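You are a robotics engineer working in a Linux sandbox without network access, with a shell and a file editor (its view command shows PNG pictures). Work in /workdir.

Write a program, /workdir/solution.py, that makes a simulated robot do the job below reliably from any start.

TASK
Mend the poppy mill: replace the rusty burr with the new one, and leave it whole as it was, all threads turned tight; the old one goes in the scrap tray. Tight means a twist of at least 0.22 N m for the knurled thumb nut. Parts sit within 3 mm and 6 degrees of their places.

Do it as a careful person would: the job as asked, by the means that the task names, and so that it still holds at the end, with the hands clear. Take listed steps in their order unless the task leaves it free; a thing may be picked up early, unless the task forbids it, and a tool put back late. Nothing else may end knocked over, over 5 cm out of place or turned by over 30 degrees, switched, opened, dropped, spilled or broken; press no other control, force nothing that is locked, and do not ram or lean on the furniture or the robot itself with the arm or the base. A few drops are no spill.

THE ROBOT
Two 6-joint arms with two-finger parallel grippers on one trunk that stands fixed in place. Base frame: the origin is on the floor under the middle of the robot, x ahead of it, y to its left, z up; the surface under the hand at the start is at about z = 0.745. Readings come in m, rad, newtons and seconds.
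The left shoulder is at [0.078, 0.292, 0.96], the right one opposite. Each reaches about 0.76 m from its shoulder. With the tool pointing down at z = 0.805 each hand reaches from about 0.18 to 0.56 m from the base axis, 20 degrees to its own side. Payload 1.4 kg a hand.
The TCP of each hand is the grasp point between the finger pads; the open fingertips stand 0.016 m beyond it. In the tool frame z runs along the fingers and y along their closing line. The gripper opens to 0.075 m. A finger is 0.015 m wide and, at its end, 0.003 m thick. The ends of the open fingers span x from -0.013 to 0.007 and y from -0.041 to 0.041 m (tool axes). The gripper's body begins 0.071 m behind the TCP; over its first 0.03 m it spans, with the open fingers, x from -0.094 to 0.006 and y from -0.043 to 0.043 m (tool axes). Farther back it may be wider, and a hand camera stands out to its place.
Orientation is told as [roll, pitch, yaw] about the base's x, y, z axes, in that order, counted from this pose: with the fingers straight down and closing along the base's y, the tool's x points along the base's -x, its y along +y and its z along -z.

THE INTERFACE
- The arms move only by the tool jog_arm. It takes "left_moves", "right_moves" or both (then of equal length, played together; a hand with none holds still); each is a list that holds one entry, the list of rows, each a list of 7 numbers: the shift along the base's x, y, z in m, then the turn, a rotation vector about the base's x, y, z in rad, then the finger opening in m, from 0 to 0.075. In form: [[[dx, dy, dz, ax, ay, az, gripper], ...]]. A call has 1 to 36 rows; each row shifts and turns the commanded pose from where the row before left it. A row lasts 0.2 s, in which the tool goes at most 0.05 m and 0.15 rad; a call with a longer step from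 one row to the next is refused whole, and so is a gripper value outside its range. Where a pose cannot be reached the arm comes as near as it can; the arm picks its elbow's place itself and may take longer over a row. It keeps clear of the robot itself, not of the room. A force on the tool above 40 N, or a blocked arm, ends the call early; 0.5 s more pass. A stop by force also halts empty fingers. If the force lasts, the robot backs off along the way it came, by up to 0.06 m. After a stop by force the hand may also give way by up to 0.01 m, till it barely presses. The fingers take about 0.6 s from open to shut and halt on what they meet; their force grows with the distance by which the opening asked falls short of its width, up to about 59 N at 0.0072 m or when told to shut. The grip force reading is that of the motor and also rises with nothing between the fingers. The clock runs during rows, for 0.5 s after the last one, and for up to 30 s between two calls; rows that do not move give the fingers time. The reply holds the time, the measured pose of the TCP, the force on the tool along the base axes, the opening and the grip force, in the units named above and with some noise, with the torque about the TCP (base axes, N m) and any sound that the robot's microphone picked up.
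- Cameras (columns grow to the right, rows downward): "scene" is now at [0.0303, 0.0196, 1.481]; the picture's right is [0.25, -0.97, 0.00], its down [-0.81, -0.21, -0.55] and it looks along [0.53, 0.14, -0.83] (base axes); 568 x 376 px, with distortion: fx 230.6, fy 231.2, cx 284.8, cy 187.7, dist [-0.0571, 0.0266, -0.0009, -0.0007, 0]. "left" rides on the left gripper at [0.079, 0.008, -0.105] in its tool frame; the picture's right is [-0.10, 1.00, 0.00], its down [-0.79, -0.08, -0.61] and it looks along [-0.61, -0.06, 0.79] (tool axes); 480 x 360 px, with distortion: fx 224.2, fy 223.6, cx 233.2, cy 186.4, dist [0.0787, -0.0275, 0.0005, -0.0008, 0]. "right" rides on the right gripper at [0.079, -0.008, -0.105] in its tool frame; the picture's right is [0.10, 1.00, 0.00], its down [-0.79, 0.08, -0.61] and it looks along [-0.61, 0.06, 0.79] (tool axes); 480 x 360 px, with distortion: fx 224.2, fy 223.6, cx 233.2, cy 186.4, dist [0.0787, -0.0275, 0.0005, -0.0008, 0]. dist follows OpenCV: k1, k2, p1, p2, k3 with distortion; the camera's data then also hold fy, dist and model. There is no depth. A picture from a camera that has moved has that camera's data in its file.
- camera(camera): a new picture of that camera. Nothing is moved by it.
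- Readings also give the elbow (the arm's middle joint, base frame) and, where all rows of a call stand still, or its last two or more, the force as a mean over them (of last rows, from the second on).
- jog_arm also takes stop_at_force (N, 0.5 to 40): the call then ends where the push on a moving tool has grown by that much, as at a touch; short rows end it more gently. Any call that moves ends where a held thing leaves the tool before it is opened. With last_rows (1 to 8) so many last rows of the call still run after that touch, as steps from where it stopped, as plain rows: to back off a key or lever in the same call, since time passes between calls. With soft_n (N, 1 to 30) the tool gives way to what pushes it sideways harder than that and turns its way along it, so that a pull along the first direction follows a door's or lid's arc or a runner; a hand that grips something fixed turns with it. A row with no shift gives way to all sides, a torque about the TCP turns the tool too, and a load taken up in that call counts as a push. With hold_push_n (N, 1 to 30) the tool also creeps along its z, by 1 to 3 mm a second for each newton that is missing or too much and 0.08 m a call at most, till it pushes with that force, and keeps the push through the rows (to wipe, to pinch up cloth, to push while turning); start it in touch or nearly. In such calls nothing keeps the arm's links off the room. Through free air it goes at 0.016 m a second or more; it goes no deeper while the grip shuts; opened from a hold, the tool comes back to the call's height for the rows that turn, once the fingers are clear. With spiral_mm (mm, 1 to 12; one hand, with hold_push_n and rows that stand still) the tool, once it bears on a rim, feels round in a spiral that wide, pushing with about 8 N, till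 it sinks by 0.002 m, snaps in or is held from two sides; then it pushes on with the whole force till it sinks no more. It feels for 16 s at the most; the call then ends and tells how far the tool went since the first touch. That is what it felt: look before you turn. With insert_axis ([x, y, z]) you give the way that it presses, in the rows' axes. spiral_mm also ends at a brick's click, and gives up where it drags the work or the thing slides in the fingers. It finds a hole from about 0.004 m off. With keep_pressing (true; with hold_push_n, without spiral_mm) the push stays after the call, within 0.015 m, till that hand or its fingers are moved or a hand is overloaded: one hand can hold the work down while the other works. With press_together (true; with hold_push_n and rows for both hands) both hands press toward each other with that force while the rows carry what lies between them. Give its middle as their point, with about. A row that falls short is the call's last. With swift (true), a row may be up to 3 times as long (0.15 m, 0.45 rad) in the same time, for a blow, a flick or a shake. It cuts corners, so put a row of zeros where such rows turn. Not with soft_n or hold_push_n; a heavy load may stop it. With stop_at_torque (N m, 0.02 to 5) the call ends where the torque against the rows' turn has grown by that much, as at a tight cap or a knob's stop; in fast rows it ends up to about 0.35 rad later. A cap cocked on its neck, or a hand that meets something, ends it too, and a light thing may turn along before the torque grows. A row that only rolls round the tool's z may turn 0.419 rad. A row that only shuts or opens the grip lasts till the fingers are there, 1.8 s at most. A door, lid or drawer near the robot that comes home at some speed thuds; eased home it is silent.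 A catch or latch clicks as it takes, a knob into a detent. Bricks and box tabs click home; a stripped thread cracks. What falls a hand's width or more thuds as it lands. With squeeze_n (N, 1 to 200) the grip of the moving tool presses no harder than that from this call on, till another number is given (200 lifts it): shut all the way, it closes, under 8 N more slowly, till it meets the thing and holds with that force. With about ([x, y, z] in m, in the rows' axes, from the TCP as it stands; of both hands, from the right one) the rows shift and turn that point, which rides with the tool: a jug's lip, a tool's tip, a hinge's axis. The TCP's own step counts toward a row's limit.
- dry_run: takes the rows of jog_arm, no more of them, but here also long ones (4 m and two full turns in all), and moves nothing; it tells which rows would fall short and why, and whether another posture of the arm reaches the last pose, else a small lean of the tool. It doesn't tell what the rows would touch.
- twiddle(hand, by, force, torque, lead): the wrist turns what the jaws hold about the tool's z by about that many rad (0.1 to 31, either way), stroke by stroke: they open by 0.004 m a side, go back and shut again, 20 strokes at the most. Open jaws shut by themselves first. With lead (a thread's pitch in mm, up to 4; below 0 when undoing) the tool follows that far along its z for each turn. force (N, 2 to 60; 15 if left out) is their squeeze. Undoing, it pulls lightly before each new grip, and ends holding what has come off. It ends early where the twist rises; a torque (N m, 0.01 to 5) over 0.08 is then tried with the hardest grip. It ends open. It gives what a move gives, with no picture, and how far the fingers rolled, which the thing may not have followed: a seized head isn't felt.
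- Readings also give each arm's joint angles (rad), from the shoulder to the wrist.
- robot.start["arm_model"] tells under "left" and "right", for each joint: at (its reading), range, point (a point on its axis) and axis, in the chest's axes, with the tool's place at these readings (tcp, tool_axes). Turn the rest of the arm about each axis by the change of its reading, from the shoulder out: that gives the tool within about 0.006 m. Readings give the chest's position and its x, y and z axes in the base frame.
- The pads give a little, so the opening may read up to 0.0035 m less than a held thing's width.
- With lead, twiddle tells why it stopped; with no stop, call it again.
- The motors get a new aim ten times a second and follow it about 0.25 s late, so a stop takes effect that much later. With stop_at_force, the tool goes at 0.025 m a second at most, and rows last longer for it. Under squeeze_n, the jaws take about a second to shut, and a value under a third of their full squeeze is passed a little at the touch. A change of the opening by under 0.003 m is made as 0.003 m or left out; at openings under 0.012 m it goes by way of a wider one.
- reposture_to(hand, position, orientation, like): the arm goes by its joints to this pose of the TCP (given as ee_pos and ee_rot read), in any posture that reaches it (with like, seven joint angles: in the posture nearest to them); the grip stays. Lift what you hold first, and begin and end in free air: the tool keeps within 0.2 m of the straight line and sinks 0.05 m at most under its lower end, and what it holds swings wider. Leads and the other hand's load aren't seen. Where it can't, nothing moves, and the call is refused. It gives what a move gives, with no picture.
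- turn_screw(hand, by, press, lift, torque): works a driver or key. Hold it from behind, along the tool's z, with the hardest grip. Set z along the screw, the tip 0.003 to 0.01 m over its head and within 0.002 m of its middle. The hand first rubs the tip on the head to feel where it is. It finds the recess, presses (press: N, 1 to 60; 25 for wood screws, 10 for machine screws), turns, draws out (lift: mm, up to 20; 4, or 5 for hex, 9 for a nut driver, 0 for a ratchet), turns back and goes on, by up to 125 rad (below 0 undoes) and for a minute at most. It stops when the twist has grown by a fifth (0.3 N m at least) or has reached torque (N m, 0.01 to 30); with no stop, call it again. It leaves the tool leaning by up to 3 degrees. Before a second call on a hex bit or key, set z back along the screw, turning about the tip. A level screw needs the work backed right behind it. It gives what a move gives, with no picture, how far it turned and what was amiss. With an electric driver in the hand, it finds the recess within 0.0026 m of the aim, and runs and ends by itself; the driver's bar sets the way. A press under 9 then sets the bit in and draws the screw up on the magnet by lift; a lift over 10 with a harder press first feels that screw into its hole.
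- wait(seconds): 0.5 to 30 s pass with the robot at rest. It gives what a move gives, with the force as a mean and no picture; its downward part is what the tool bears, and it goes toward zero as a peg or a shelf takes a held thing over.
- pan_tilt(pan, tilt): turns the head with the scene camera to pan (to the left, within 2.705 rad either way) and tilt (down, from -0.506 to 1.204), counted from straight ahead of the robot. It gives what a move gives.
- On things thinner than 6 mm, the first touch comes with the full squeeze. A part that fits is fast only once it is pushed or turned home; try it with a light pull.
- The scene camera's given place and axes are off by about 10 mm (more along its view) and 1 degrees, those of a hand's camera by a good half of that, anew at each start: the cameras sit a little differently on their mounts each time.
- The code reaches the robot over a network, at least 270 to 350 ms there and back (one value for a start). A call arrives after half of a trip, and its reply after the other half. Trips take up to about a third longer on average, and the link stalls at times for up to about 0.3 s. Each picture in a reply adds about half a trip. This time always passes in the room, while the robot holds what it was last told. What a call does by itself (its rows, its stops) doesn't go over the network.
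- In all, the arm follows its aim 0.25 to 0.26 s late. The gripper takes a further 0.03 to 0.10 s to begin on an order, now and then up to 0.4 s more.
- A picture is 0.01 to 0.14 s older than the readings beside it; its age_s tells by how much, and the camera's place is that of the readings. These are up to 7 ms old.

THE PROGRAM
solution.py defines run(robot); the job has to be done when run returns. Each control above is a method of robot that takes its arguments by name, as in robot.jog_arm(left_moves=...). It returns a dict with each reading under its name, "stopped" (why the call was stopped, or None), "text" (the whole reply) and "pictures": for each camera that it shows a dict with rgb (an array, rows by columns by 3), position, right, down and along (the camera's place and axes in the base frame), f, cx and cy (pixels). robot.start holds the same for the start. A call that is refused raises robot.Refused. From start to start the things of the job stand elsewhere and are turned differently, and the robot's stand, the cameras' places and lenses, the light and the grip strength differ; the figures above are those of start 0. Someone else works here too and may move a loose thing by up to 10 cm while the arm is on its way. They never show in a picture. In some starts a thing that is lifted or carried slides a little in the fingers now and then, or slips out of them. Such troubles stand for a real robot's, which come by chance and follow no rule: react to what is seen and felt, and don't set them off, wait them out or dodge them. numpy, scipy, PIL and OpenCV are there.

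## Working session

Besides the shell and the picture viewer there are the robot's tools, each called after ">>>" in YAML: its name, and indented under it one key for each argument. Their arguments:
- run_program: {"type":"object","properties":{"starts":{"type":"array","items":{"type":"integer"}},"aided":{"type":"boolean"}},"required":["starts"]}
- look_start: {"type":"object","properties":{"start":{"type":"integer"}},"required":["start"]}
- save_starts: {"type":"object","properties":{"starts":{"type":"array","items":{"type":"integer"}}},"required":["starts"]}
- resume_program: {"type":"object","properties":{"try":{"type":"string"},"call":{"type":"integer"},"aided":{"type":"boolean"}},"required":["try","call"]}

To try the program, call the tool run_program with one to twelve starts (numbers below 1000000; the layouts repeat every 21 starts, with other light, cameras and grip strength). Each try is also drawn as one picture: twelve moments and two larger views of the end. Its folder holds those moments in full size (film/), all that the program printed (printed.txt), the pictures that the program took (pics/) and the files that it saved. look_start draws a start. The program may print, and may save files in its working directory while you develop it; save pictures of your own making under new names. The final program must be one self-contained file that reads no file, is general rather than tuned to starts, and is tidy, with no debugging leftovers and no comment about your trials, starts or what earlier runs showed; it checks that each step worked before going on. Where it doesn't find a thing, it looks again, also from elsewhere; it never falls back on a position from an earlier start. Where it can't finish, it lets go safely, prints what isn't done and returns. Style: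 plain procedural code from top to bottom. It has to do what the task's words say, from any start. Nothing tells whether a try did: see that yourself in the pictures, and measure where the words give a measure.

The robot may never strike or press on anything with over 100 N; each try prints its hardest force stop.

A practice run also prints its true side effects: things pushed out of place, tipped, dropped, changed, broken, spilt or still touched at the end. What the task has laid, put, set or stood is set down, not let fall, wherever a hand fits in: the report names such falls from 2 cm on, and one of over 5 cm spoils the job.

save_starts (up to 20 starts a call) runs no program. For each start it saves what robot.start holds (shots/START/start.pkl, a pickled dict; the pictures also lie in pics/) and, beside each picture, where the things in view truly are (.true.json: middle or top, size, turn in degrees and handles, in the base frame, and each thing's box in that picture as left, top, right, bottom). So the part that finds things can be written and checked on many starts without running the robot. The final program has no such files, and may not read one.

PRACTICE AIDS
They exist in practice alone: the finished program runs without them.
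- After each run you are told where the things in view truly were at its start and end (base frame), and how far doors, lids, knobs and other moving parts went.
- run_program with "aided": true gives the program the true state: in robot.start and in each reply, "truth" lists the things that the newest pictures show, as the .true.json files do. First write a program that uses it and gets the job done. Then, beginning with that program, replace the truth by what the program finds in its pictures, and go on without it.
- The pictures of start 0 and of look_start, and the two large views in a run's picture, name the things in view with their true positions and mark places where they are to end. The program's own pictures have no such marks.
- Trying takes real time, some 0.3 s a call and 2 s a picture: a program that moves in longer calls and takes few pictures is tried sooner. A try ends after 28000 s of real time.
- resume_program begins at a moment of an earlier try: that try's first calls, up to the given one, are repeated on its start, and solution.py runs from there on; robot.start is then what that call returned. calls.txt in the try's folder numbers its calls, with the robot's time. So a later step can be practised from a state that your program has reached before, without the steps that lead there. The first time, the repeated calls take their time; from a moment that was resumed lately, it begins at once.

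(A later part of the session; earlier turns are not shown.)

```bash
cd /workdir; cat src/a_base.py; cat dev.py
```

```text
"""Mends the poppy mill.

The left hand takes the mill apart, parks the parts on the table and builds it up again with the
new burr. The right hand takes the rusty burr to the scrap tray.

The arms are soft and their readings are off, so every picture of the mill also corrects a model
of the arm that took it. Heights are counted from the table top, and the place of a hand is its
grip point, just behind the finger tips.
"""
from types import SimpleNamespace

import cv2
import numpy as np
from numpy.linalg import inv, norm, solve
from scipy.spatial.transform import Rotation

MM = 0.001
DEG = np.pi / 180
UP = np.array([0.0, 0.0, 1.0])
TABLE = 0.745

# The arms. The joints give like springs, and friction keeps them short of their aim.
JOINTS = [0, 1, 3, 4, 5, 6]
SHOULDER, ELBOW = np.eye(6)[1:3]
STIFFNESS = np.array([80.0, 80.0, 80.0, 10.0, 10.0, 10.0])
FRICTION = np.array([0.008, 0.021, 0.019, 0.014, 0.011, 0.009])
LAG = np.array([0.0, 0.0, 0.0, 0.09, 0.09, 0.09])
LEAST_MOVE = np.array([0.0015, 0.003, 0.004, 0.003, 0.003, 0.003])
LOAD_SAG = np.array([0.0, 0.003, 0.003, 0.008, 0.008, 0.0])
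ELBOW_RANGE = 0.6, 2.6
STAND_FRONT = 0.156
STAND_TOP = 0.135
SHOULDER_FRONT = 0.075
SHOULDER_RADIUS = 0.05

# Errors of an arm's readings: joint zeros, sag under the reach and under the hand's own weight,
# place of the base, seat of the hand, and a remainder that holds only near one posture.
USUAL_ERRORS = np.r_[np.zeros(6), 0, 0.07, 0, 0.08, 0.04, 0, 0, 0.05, 0.06, 0.03, 0, 0, np.zeros(15)]
ERROR_SPREAD = np.r_[[0.035] * 6, [0.04] * 12, 0.015, 0.015, 0.005, [0.001] * 3, [0.008] * 3,
                     [0.0007] * 3, [0.004] * 3]
REMAINDER = slice(27, 33)

# The hand, in tool axes from the grip point. A finger's outline is given from its pad.
DOWN = np.diag([-1.0, 1.0, -1.0])
GRIP_POINT = np.array([0.0, 0.0, 10.0]) * MM
HAND_MASS = np.array([-40.0, 0.0, -120.0]) * MM
WIDE_OPEN = 0.075
LOWEST_GRIP = 0.0105
LEAN_FORTH, LEAN_BACK = 44 * DEG, -37 * DEG
FINGER = np.array([[-55.9, 2.4, -52.1], [-34.5, 1.0, -27.4], [-15.2, 0.1, -4.0], [-4.8, 0.0, 6.0], [6.0, 0.0, 6.0],
                   [6.0, 2.6, 6.0], [7.3, 6.5, -22.0], [7.8, 15.5, -45.0], [8.1, 20.6, -58.0]]) * MM
FINGER_ROOT = np.array([[9.0, 27.0, -70.0], [9.0, 27.0, -85.0], [-75.0, 3.0, -76.0]]) * MM
RAIL = np.array([[9.0, -70.0, -68.0], [9.0, 70.0, -68.0], [9.0, 70.0, -110.0], [9.0, -70.0, -110.0]]) * MM
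BODY = np.r_[np.mgrid[-100:12:7j, -75:75:9j, -66:-65].reshape(3, -1).T,
             np.mgrid[54:104:3j, -28:28:3j, -140:-90:3j].reshape(3, -1).T] * MM

# The mill.
AXLE_TOP = 0.152
AXLE_RADIUS = 0.004
PIN = 0.006
PITCH = 0.00125
FREE_TURNS = 6.0
NUT_GRIP = 0.0105
TWIST = 0.43
BOARD_FLOOR = 0.006
TRAY_FLOOR = 0.004
RUST_ON_RED = np.float32([3, -2, 0])

world = SimpleNamespace()


class Trouble(Exception):
    """A step did not work."""


# ---------------------------------------------------------------- geometry

def turn(vector):
    return cv2.Rodrigues(np.asarray(vector, float))[0]


def turn_of(R):
    return Rotation.from_matrix(R).as_rotvec()


def axes_of(vectors):
    u, _, v = np.linalg.svd(np.array(vectors, float).T)
    return u @ v


def wrap(angle, period=2 * np.pi):
    return (angle + period / 2) % period - period / 2


def attitude(yaw, lean):
    """Tool axes. With a positive lean the fingers point forward, away from the hand's camera."""
    return turn(yaw * UP) @ turn([0, -lean, 0]) @ DOWN


def yaw_of(R):
    return np.arctan2(-R[0, 1], R[1, 1])


def heading(yaw):
    return np.array([np.cos(yaw), np.sin(yaw), 0.0])


def circle(count, power=2):
    """Points round a unit circle, or with a high power round a square with blunt corners."""
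    angles = np.arange(count) * 2 * np.pi / count
    points = np.c_[np.cos(angles), np.sin(angles), np.zeros(count)]
    return points / norm(points, power, axis=1)[:, None]


def subdivide(corners, count):
    """Evenly spread points on each stretch between corners, and the way the line runs at each."""
    steps = np.diff(corners, axis=0)
    shares = (np.arange(count)[:, None] + 0.5) / count
    return (corners[:-1, None] + shares * steps[:, None]).reshape(-1, 3), np.repeat(steps, count, axis=0)


def both_fingers(points, opening):
    points = points + [0, opening / 2, 0]
    return np.r_[points, points * [1, -1, 1]]


# ---------------------------------------------------------------- the things of the job

def make_thing(name, bands, hue, seat=0, grip=0, width=0, bore=None, marks=None, extras=(), power=2, weight=0, tilts=()):
    """Sizes in mm, weight in N. A band is a cone (low radius, low z, high radius, high z) and an extra is one
    that stands out along the thing's x. The bore is a radius and the z of its mouth. The hue weighs log
    colours to tell the table from the thing. Fallen over, it can rest at the tilts, in degrees."""
    return SimpleNamespace(name=name, bands=np.array(bands) * MM, hue=np.array(hue, np.float32), seat=seat * MM,
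                           grip=grip * MM, width=width * MM, bore=bore and np.array(bore) * MM, marks=marks, power=power,
                           extras=[(np.array([x, 0, 0]) * MM, np.array(band) * MM) for x, band in extras],
                           weight=weight, tilts=np.array(tilts) * DEG, p=None, R=np.eye(3), doubt=0.0, place="table",
                           holder=None)


def rings(centres, radius, z):
    """Small level circles along a thing's x, as points and tangents."""
    unit = circle(12)
    points = np.concatenate([unit * radius + [x, 0, z] for x in centres]) * MM
    return points, np.tile(np.cross(UP, unit), (len(centres), 1))


def crank_marks():
    sides = [subdivide(np.array([[18.0, y, 45.0], [56.0, y, 45.0]]) * MM, 10) for y in (-7.0, 7.0)]
    return tuple(np.concatenate(column) for column in zip(*sides, rings([70], 11.5, 78), rings([70], 12, 58)))


def make_things():
    crank = [(x, (9, 40, 9, 46)) for x in (22, 34, 46, 58)] + [(70, (13, 44, 13, 80))]
    burr = dict(bands=[(27, 0, 27, 12)], seat=42, grip=11.5, width=54, bore=(4.5, 12), marks=rings([-16, 16], 2.7, 12),
                weight=2.6)
    world.foot = make_thing("mill", [(67.3, 7.2, 67.9, 29.2)], (3, -3, 0),
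                            marks=rings([-16, 16], 2, 49))
    world.old = make_thing("rusty burr", hue=(-3, 4, 0), **burr)
    world.new = make_thing("new burr", hue=(0, 0, -3), **burr)
    world.runner = make_thing("runner", [(27, 0, 27, 14)], (3, 0, -1.5), 54, 14, 54, (4.5, 14), rings([-16, 16], 2, 20),
                              weight=3.0)
    world.hopper = make_thing("hopper", [(24, 0, 24, 8), (24, 8, 29.1, 36.3), (15.5, 36.3, 15.5, 48)], (1, -3, 4),
                              68, 25, 57, (4.4, 46.4), crank_marks(), extras=crank, weight=5.0, tilts=[34])
    world.collar = make_thing("collar", [(12, 0, 12, 12)], (0, 0, -4), 116, 12, 24, (5, 12), weight=0.3, tilts=[90])
    world.nut = make_thing("nut", [(17.8, 4, 17.8, 14)], (0, -2, 3), 128, 12, 35, (4, 14), weight=0.8, tilts=[90])
    world.cap = make_thing("cap", [(8.8, 0, 8.4, 15.5)], (2, 0, 0), 143, 12.5, 18, tilts=[85, 125])
    world.tray = make_thing("scrap tray", [(55.5, 4, 55, 21.5)], (-2, 2, 0), power=12)
    world.stack = [world.old, world.runner, world.hopper, world.collar, world.nut, world.cap]
    world.things = [world.foot, world.tray, world.new] + world.stack
    for part in world.stack:
        part.place = "mill"
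    world.crank_yaw = None
    world.board = None
    world.cap_fast = True


def mill_shape():
    """The foot with the parts that are on it and what shows of the axle, as one thing."""
    bands = list(world.foot.bands) + [np.array([18, 29.2, 18, 42]) * MM]
    extras = []
    for part in world.stack:
        lift = np.array([0, part.p[2], 0, part.p[2]])
        bands += list(part.bands + lift)
        extras += [(part.R @ middle, band + lift) for middle, band in part.extras if world.crank_yaw is not None]
    if bands[-1][3] < AXLE_TOP:
        bands.append([AXLE_RADIUS, bands[-1][3], AXLE_RADIUS, AXLE_TOP - 0.4 * MM])
    return SimpleNamespace(bands=np.array(bands), extras=extras, p=world.foot.p, R=np.eye(3), bore=None, power=2)


def move_mill(p):
    world.foot.p = np.array([p[0], p[1], 0.0])
    for part in world.stack:
        part.p = world.foot.p + (part.seat if part.p is None else part.p[2]) * UP


def loose_seat(part):
    """The height at which a part rests when it is only laid on the mill."""
    return part.seat + FREE_TURNS * PITCH * (part is world.nut)


def in_tray(thing):
    return thing is world.old and np.abs((thing.p - world.tray.p) @ world.tray.R)[:2].max() < 0.027


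def cones(thing):
    """The middle of each cone of a thing in its own axes, with the cone's band."""
    return [(np.zeros(3), band) for band in thing.bands] + thing.extras


def cone_points(middle, band, power=2):
    unit = circle(24, power)
    return middle + np.r_[unit * band[0] + band[1] * UP, unit * band[2] + band[3] * UP]


def resting(part, spot, yaw, tilt):
    """The pose of a part that lies on the table with its top tilted toward a yaw."""
    R = turn(yaw * UP) @ turn([0, tilt, 0])
    points = cone_points(np.zeros(3), part.bands[0]) @ R.T
    return np.r_[(spot - points.mean(0))[:2], -points[:, 2].min() if tilt else 0.0], R


def is_upright(part):
    return part.R[2, 2] > 0.95


def grip_of(part):
    """Where the fingers take a part as it lies on the table."""
    p = part.p + part.grip * part.R[:, 2]
    return np.r_[p[:2], max(p[2], LOWEST_GRIP)]


# ---------------------------------------------------------------- model of an arm

def make_arm(start, name, side):
    model = start["arm_model"][name]
    origin = np.array(start["chest position"]) - TABLE * UP
    axis = np.array(model["axis"])[JOINTS]
    low, high = np.array(model["range"])[JOINTS].T
    low[2], high[2] = ELBOW_RANGE
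    return SimpleNamespace(name=name, side=side, at=np.array(model["at"])[JOINTS], low=low, high=high,
                           point=np.array(model["point"])[JOINTS] + origin, axis=axis / norm(axis, axis=1)[:, None],
                           tcp=np.array(model["tcp"]) + origin, tool=axes_of(model["tool_axes"]),
                           errors=USUAL_ERRORS.copy(), doubt=np.diag(ERROR_SPREAD ** 2),
                           friction=FRICTION.copy(), bias=np.zeros(6), opening=WIDE_OPEN,
                           part=None, load=0.0, checked_at=None)


def forward(arm, q):
    """Pose and Jacobian of the TCP as the robot reckons them."""
    R, shift, axes, points = np.eye(3), np.zeros(3), [], []
    for axis, point, angle in zip(arm.axis, arm.point, q - arm.at):
        axes.append(R @ axis)
        points.append(R @ point + shift)
        R = R @ turn(axis * angle)
        shift = points[-1] - R @ point
    p = R @ arm.tcp + shift
    return p, R @ arm.tool, np.c_[np.cross(axes, p - np.array(points)), axes].T


def sag_loads(arm, q):
    _, R, J = forward(arm, q)
    return -J[2], J[3:].T @ np.cross(UP, R @ HAND_MASS)


def true_pose(arm, q):
    """Pose and Jacobian of the grip point, with the arm's known errors taken out."""
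    errors = arm.errors
    reach, wrist = sag_loads(arm, q)
    p, R, J = forward(arm, q + errors[0:6] + (errors[6:12] + LOAD_SAG * arm.load) * reach + errors[12:18] * wrist)
    lever = R @ (GRIP_POINT + errors[21:24])
    J[:3] += np.cross(J[3:].T, lever).T
    return p + lever + errors[18:21] + errors[27:30], turn(errors[30:33]) @ R @ turn(errors[24:27]), J


def error_slopes(arm):
    """How the hand's shift and turn depend on each of the arm's errors."""
    _, R, J = true_pose(arm, arm.q)
    reach, wrist = sag_loads(arm, arm.q)
    return np.c_[J, J * reach, J * wrist, np.eye(6, 3), np.kron(np.eye(2), R), np.eye(6)]


def bearing(arm, p):
    return np.arctan2(p[1] - arm.point[0, 1], p[0] - arm.point[0, 0])


def joints_for(arm, p, R, q=None):
    """Joint readings that truly give a pose, and the angle by which they stay within their ranges."""
    if q is None:
        out = bearing(arm, p)
        q = np.array([-arm.side * out, 0.6, 1.6, 1.0, 1.57, arm.side * wrap(yaw_of(R) - out)])
    for _ in range(20):
        p_now, R_now, J = true_pose(arm, q)
        miss = np.r_[p - p_now, turn_of(R @ R_now.T)]
        if np.abs(miss).max() < 5e-5:
            return q, min((q - arm.low).min(), (arm.high - q).min())
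        step = solve(J.T @ J + 1e-5 * np.eye(6), J.T @ miss)
        q = q + step * min(1.0, 0.4 / np.abs(step).max())
    return q, -1.0


def set_joints(arm, q):
    arm.q = q
    arm.p, arm.R, _ = true_pose(arm, q)
    if arm.part:
        arm.part.p, arm.part.R = arm.p + arm.R @ arm.hold_p, arm.R @ arm.hold_R


def read(reply):
    """Take over the readings. The tool's pose is read more finely than the joints, so both count."""
    weights = np.repeat([10.0, 1.0], 3)
    for arm in (world.left, world.right):
        q = np.array(reply[arm.name + "_joint angles"])[JOINTS]
        p, R, J = forward(arm, q)
        R_read = Rotation.from_euler("xyz", reply[arm.name + "_ee_rot"]).as_matrix() @ DOWN
        miss = np.r_[reply[arm.name + "_ee_pos"] - TABLE * UP - p, turn_of(R_read @ R.T)] * weights
        J = J * weights[:, None]
        set_joints(arm, q + solve(J.T @ J + np.eye(6), J.T @ miss))
        arm.width = reply[arm.name + "_width"]
    heard = str(reply.get("heard"))
    world.cap_fast = "snap" in heard or (world.cap_fast and "pop" not in heard)


# ---------------------------------------------------------------- motion

def send(arm, commands, **options):
    """Play joint commands, one a row."""
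    commands = np.clip(commands, arm.low - 0.15 * ELBOW + 0.01, arm.high + 0.05 * ELBOW - 0.01)
    p, R, _ = forward(arm, arm.command)
    rows = []
    for q in commands:
        p_next, R_next, _ = forward(arm, q)
        step = np.r_[p_next - p, turn_of(R_next @ R.T)].round(7)
        count = int(max(norm(step[:3]) / 0.049, norm(step[3:]) / 0.148) / (3 if options.get("swift") else 1)) + 1
        rows += [(step / count).tolist() + [float(arm.opening)]] * count
        p, R = p_next, R_next
    arm.command = commands[-1]
    for begin in range(0, len(rows), 36):
        reply = world.robot.jog_arm(**{arm.name + "_moves": [rows[begin:begin + 36]]}, **options)
        read(reply)
        stopped = reply["stopped"] or "out of reach" in reply["text"]
        if stopped:
            world.body_margin += 0.008 * ("robot's body" in reply["text"])
            read(world.robot.wait(seconds=1.0))
            arm.command = arm.q
            break
    if arm.part and arm.width < arm.part.width - 0.006:
        part, arm.part, arm.load = arm.part, None, 0.0
        part.place = "lost"
        raise Trouble(f"the {part.name} slipped out of the fingers")
    if stopped:
        raise Trouble(f"the {arm.name} arm was stopped")


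def aim_for(arm, q, push=0.0):
    """The aim that holds the arm in a posture while it bears its load and pushes down with a force."""
    weight = arm.part.weight if arm.part else 0.0
    return q + arm.bias + (weight - push) * forward(arm, q)[2][2] / STIFFNESS


def drive(arm, path, push=0.0, free=True, **options):
    """Follow a joint path, each joint led by its friction, and end by pushing down with a force.
    Moves through free air also teach how much lead each joint needs. Gives the way each joint last went."""
    start = anchor = arm.q
    padded = np.vstack([start, path, path[-1]])
    way, commands = np.zeros(6), []
    for behind, q, ahead in zip(padded, path, padded[2:]):
        moved = np.abs(q - anchor) > LEAST_MOVE
        way, anchor = np.where(moved, np.sign(q - anchor), way), np.where(moved, q, anchor)
        commands.append(aim_for(arm, q) + arm.friction * way + LAG * (ahead - behind) / 0.4)
    commands.append(aim_for(arm, path[-1], push) + arm.friction * way)
    arm.load = arm.part.weight if arm.part and push <= 0 else 0.0
    send(arm, commands, **options)
    if free and not push:
        short = np.clip(path[-1] - arm.q, -0.01, 0.01) * (np.abs(arm.q - start) > 0.02)
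        arm.bias = arm.bias + 0.3 * short
        arm.friction = np.clip(arm.friction + 0.2 * short * way, 0.5 * FRICTION, 2 * FRICTION)
    return way


def creep(arm, change, last_way):
    """Move joints by small amounts. One that goes on the way it last went needs no new lead."""
    way = np.sign(change)
    fresh = aim_for(arm, arm.q) + change + 0.7 * arm.friction * way
    send(arm, [np.where(way * last_way > 0, arm.command + 0.9 * change, fresh)])
    return way


def rock(arm, push):
    """Work a held part along the axle: rock the wrist while pushing."""
    angles = np.arange(12) * np.pi / 4
    sway = np.c_[np.zeros((12, 3)), np.cos(angles), np.sin(angles), np.sin(1.5 * angles)]
    send(arm, aim_for(arm, arm.q, push) + sway * (arm.friction + 0.025))


def settle(arm):
    """After a stop the robot's aim is only roughly known. Shaken ever less, the joints come to rest on it."""
    sway = np.repeat(np.r_[np.linspace(2.5, 0.7, 8) * (-1) ** np.arange(8), 0], 2)
    send(arm, arm.command + sway[:, None] * FRICTION)
    arm.command, arm.bias = arm.q, np.zeros(6)


def press(arm, push):
    """Push down, with the arm eased each time to where the held part leads it, till it sinks no more."""
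    for _ in range(6):
        height = arm.p[2]
        drive(arm, [arm.q], push=push)
        if arm.p[2] > height - MM:
            return


def pace(arm, path, step, swing=0.25):
    """Spread a joint path over rows of at most that step and swing, with a soft start and end."""
    poses = [forward(arm, q) for q in path]
    lengths = np.cumsum([0] + [max(norm(b[0] - a[0]) / step, norm(turn_of(b[1] @ a[1].T)) / swing, 1e-9)
                               for a, b in zip(poses, poses[1:])])
    count = int(1.5 * lengths[-1]) + 1
    times = np.arange(1, count + 1) / count
    reached = (times - np.sin(2 * np.pi * times) / (4 * np.pi)) * lengths[-1]
    return [np.array([np.interp(length, lengths, column) for column in np.transpose(path)]) for length in reached]


def line(arm, p, R):
    """Joint path that takes the hand straight to a pose."""
    swing = turn_of(R @ arm.R.T)
    count = int(max(norm(p - arm.p) / 0.02, norm(swing) / 0.1)) + 1
    path = [arm.q]
    for share in np.arange(1, count + 1) / count:
        q, room = joints_for(arm, arm.p + share * (p - arm.p), turn(share * swing) @ arm.R, path[-1])
        if room < -0.05:
            raise Trouble(f"the {arm.name} hand cannot reach")
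        path.append(q)
    return path


def column(arm, q, top):
    """Joint path straight up from a posture to a height, or as far as the arm reaches."""
    p, R, _ = true_pose(arm, q)
    path = [q]
    while p[2] < top - MM:
        p = p + min(0.008, top - p[2]) * UP
        q, room = joints_for(arm, p, R, q)
        if room < 0.015:
            break
        path.append(q)
    return path


def go(arm, p, R, step=0.04, **options):
    return drive(arm, pace(arm, line(arm, p, R), step, 0.13), **options)


def travel(arm, p, R):
    """Go up, across above everything on the table, and down to a pose. An empty hand opens wide."""
    arm.opening = 0.0 if arm.part else WIDE_OPEN
    goal, room = joints_for(arm, p, R)
    if room < 0:
        raise Trouble(f"the {arm.name} hand cannot reach")
    top = AXLE_TOP + 0.028 + (arm.part.grip if arm.part else 0.012)
    rise, sink = column(arm, arm.q, top), column(arm, goal, top)[::-1]
    legs = [leg for leg in (rise, np.linspace(rise[-1], sink[0], 12), sink) if len(leg) > 1]
    drive(arm, [q for leg in legs for q in pace(arm, leg, 0.06)], swift=True)


def nudge(arm, p, tolerance, leeway=1.2 * MM):
    """Close in on a point with the wrist while friction holds the other joints. The shoulder helps
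    where the height is off by more than the leeway."""
    way, R = np.zeros(6), arm.R
    for _ in range(6):
        miss = p - arm.p
        level = abs(miss[2]) < leeway
        if (level and norm(miss[:2]) < tolerance) or norm(turn_of(arm.R @ R.T)) > 2.5 * DEG:
            return
        J = true_pose(arm, arm.q)[2][:3]
        change = np.zeros(6)
        if level:
            change[3:5] = solve(J[:2, 3:5], miss[:2])
        else:
            change[[1, 3, 4]] = solve(J[:, [1, 3, 4]], miss)
        way = creep(arm, change * (np.abs(change) * norm(J, axis=0) > 0.6 * tolerance), way)


def dip(arm, depth, push=0.0):
    """Lower or raise the hand by the shoulder alone, which keeps it closest to its spot."""
    change = -depth / true_pose(arm, arm.q)[2][2, 1] * SHOULDER
    drive(arm, pace(arm, [arm.q, arm.q + change], 0.004), push=push, free=False)


def go_exactly(arm, p, R, tolerance, step=0.04):
    way = go(arm, p, R, step)
    for _ in range(3):
        if norm(p - arm.p) < 0.004 and norm(turn_of(R @ arm.R.T)) < 0.02:
            break
        change = joints_for(arm, p, R, arm.q)[0] - arm.q
        way = creep(arm, change * (np.abs(change) > LEAST_MOVE), way)
    nudge(arm, p, tolerance)


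def reach_down(arm, p, R, overshoot):
    """Line the hand up a little above a point, with the finger tips clear of the table, and sink to it.
    A hand that sinks past it by more than the overshoot is raised again."""
    arc = true_pose(arm, joints_for(arm, p, R, arm.q)[0])[2][:3, 1]
    go_exactly(arm, p + 0.005 * arc / arc[2], R, 1.5 * MM, step=0.02)
    way = np.zeros(6)
    for _ in range(6):
        if not -overshoot < arm.p[2] - p[2] < MM:
            way = creep(arm, (p[2] - arm.p[2]) / arc[2] * SHOULDER, way)


def set_fingers(arm, opening):
    """Work the fingers, with the arm relaxed where it stands."""
    arm.opening = min(opening, WIDE_OPEN)
    send(arm, [arm.q + arm.bias])
"""development harness: builds sol.py, records, keeps checkpoints, replays and logs"""
import sys,os,pickle,importlib.util,traceback,time,glob
import numpy as np, cv2
from scipy.spatial.transform import Rotation as Rot
np.set_printoptions(precision=1,suppress=True,linewidth=220)
def source(): return ''.join(open(f).read() for f in sorted(glob.glob('/workdir/src/*.py')))
def load(text=None):
    path='/tmp/sol_%d.py'%os.getpid()
    open(path,'w').write(text or source())
    spec=importlib.util.spec_from_file_location('sol',path); m=importlib.util.module_from_spec(spec); spec.loader.exec_module(m); return m
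class End(BaseException): pass
class Refused(Exception): pass
def folder(run): return sorted(glob.glob(f"/workdir/runs/{run}*"),key=len)[0]
def records(folder):
    out=[]
    with open(folder+'/rec.pkl','rb') as f:
        while True:
            try: out.append(pickle.load(f))
            except Exception: return out
def pack(r):
    r=dict(r); r['pictures']={k:{**p,'rgb':cv2.imencode('.png',p['rgb'],[cv2.IMWRITE_PNG_COMPRESSION,1])[1]} for k,p in r.get('pictures',{}).items()}; return r
def unpack(r):
    r=dict(r); r['pictures']={k:{**p,'rgb':cv2.imdecode(p['rgb'],1)} for k,p in r.get('pictures',{}).items()}; return r
class Robot:
    """live, or replaying a record whose first entry is call n0"""
    def __init__(s,live=None,old=None,n0=0,save=None):
        s.live=live; s.old=old; s.n=s.n0=n0; s.f=open(save,'wb') if save else None
        s.Refused=live.Refused if live else Refused; s.truth={}; s.seen={}; s.t=0; s.last=None; s.log=print
        s.start=unpack(old[0][2]) if old else live.start; s.put('start',{'n0':n0},s.start)
    def put(s,k,kw,r):
        if s.f: pickle.dump((k,kw,pack(r)),s.f); s.f.flush()
        s.t=r.get('time_s',s.t); s.reply=r
        if 'left_width' in r: s.last=r
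        if r.get('pictures'):
            s.seen={t['name']:t for t in r.get('truth',[]) if 'centre' in t}; s.truth.update(s.seen)
    def spy(s):
        if s.live and s.spying: r=s.live.camera(camera='scene'); s.n+=1; s.put('spy',{},r); return True
    spying=False
    def __getattr__(s,k):
        def call(**kw):
            if s.live: r=getattr(s.live,k)(**kw)
            else:
                while s.n+1-s.n0<len(s.old) and s.old[s.n+1-s.n0][0]=='spy': s.n+=1
                if s.n+1-s.n0>=len(s.old): raise End('end of record')
                k0,kw0,r=s.old[s.n+1-s.n0]
                if k0!=k or any((h+'_moves' in kw)!=(h+'_moves' in kw0) for h in('left','right')): raise End(f'replay diverges at {s.n+1}: {k0} vs {k}')
                r=unpack(r)
            s.n+=1; s.put(k,kw,r)
            x=' | '.join(l for l in r.get('text','').split('\n') if l and not l.startswith(('time_s','left_','right_','chest','head pan','left j','right j','stops so')))
            if k=='jog_arm' and (r['stopped'] or x): s.log('  !!',x[:260])
            return r
        return call
def save_state(sol,r,index,path):
    w={k:v for k,v in vars(sol.world).items() if k!='robot'}; pickle.dump(dict(world=w,index=index,n=r.n,truth=r.truth),open(path,'wb'))
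STATE=('p','R','place','left_at')
def load_state(sol,r,path):
    """the saved state, with the constants of the present code"""
    st=pickle.load(open(path,'rb')); W=sol.world; start=pickle.load(open('/workdir/shots/0/start.pkl','rb'))
    class R0: pass
    R0.start=start; sol.set_up(R0); fresh=dict(vars(W)); vars(W).update(st['world']); W.robot=r; r.truth={**st['truth'],**r.truth}
    for k,v in fresh.items():
        if hasattr(v,'bands'):
            old=getattr(W,k); vars(old).update({a:b for a,b in vars(v).items() if a not in STATE and (a in CONST or a not in vars(old))})
        elif hasattr(v,'side'):
            old=getattr(W,k); vars(old).update({a:b for a,b in vars(v).items() if a not in vars(old) or a in('low','high')})
    if 'doubt' not in vars(pickle.load(open(path,'rb'))['world']['old']):
        for t in W.things:
            if t.place=='table' and t is not W.foot: t.doubt=.015 if t in(W.new,W.tray) else .003; t.p=np.r_[t.p[:2],.006*(t is W.new)]
    W.body_margin=0.
    if not hasattr(W,'cap_fast'): W.cap_fast=W.cap.place=='mill'
    return st['index']
CONST=('bands','hue','seat','grip','width','bore','marks','power','weight','extras')
def play(sol,r,f,state=None,main=None,keep=True,until=None,draw=None,data=None,stop=None):
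    import hooks
    first=load_state(sol,r,state) if state else 0
    hooks.install(sol,r,f,draw,stop,data); plan,attempt=sol.plan,sol.attempt; count=[first]
    def counted(step,parts):
        if keep: save_state(sol,r,count[0],f'state_{r.n}.pkl')
        if until is not None and count[0]>=until: raise End(f'before step {until}')
        r.log('=== step',count[0]); count[0]+=1; return attempt(step,parts)
    sol.attempt=counted; sol.plan=lambda:plan()[first:]
    if state: sol.set_up=lambda robot:None
    try: (main or (lambda sol,r:sol.run(r)))(sol,r)
    except End as e: print('End',e); print('End',e,file=f)
    except Exception as e: traceback.print_exc(file=f,limit=-3); print('EXC',repr(e)[:200])
    f.flush()
def run(robot,resume=None,main=None,patch=None,spy=False,**options):
    text=source(); open('sol.py','w').write(text); sol=load(text); t=time.time()
    r=Robot(robot,None,resume[1] if resume else 0,'rec.pkl')
    r.spying=spy
    if patch: patch(sol,r)
    play(sol,r,open('log.txt','w'),resume and f'{folder(resume[0])}/state_{resume[1]}.pkl',main,**options)
    print('calls',r.n,'t',r.t,'real',round(time.time()-t))
```

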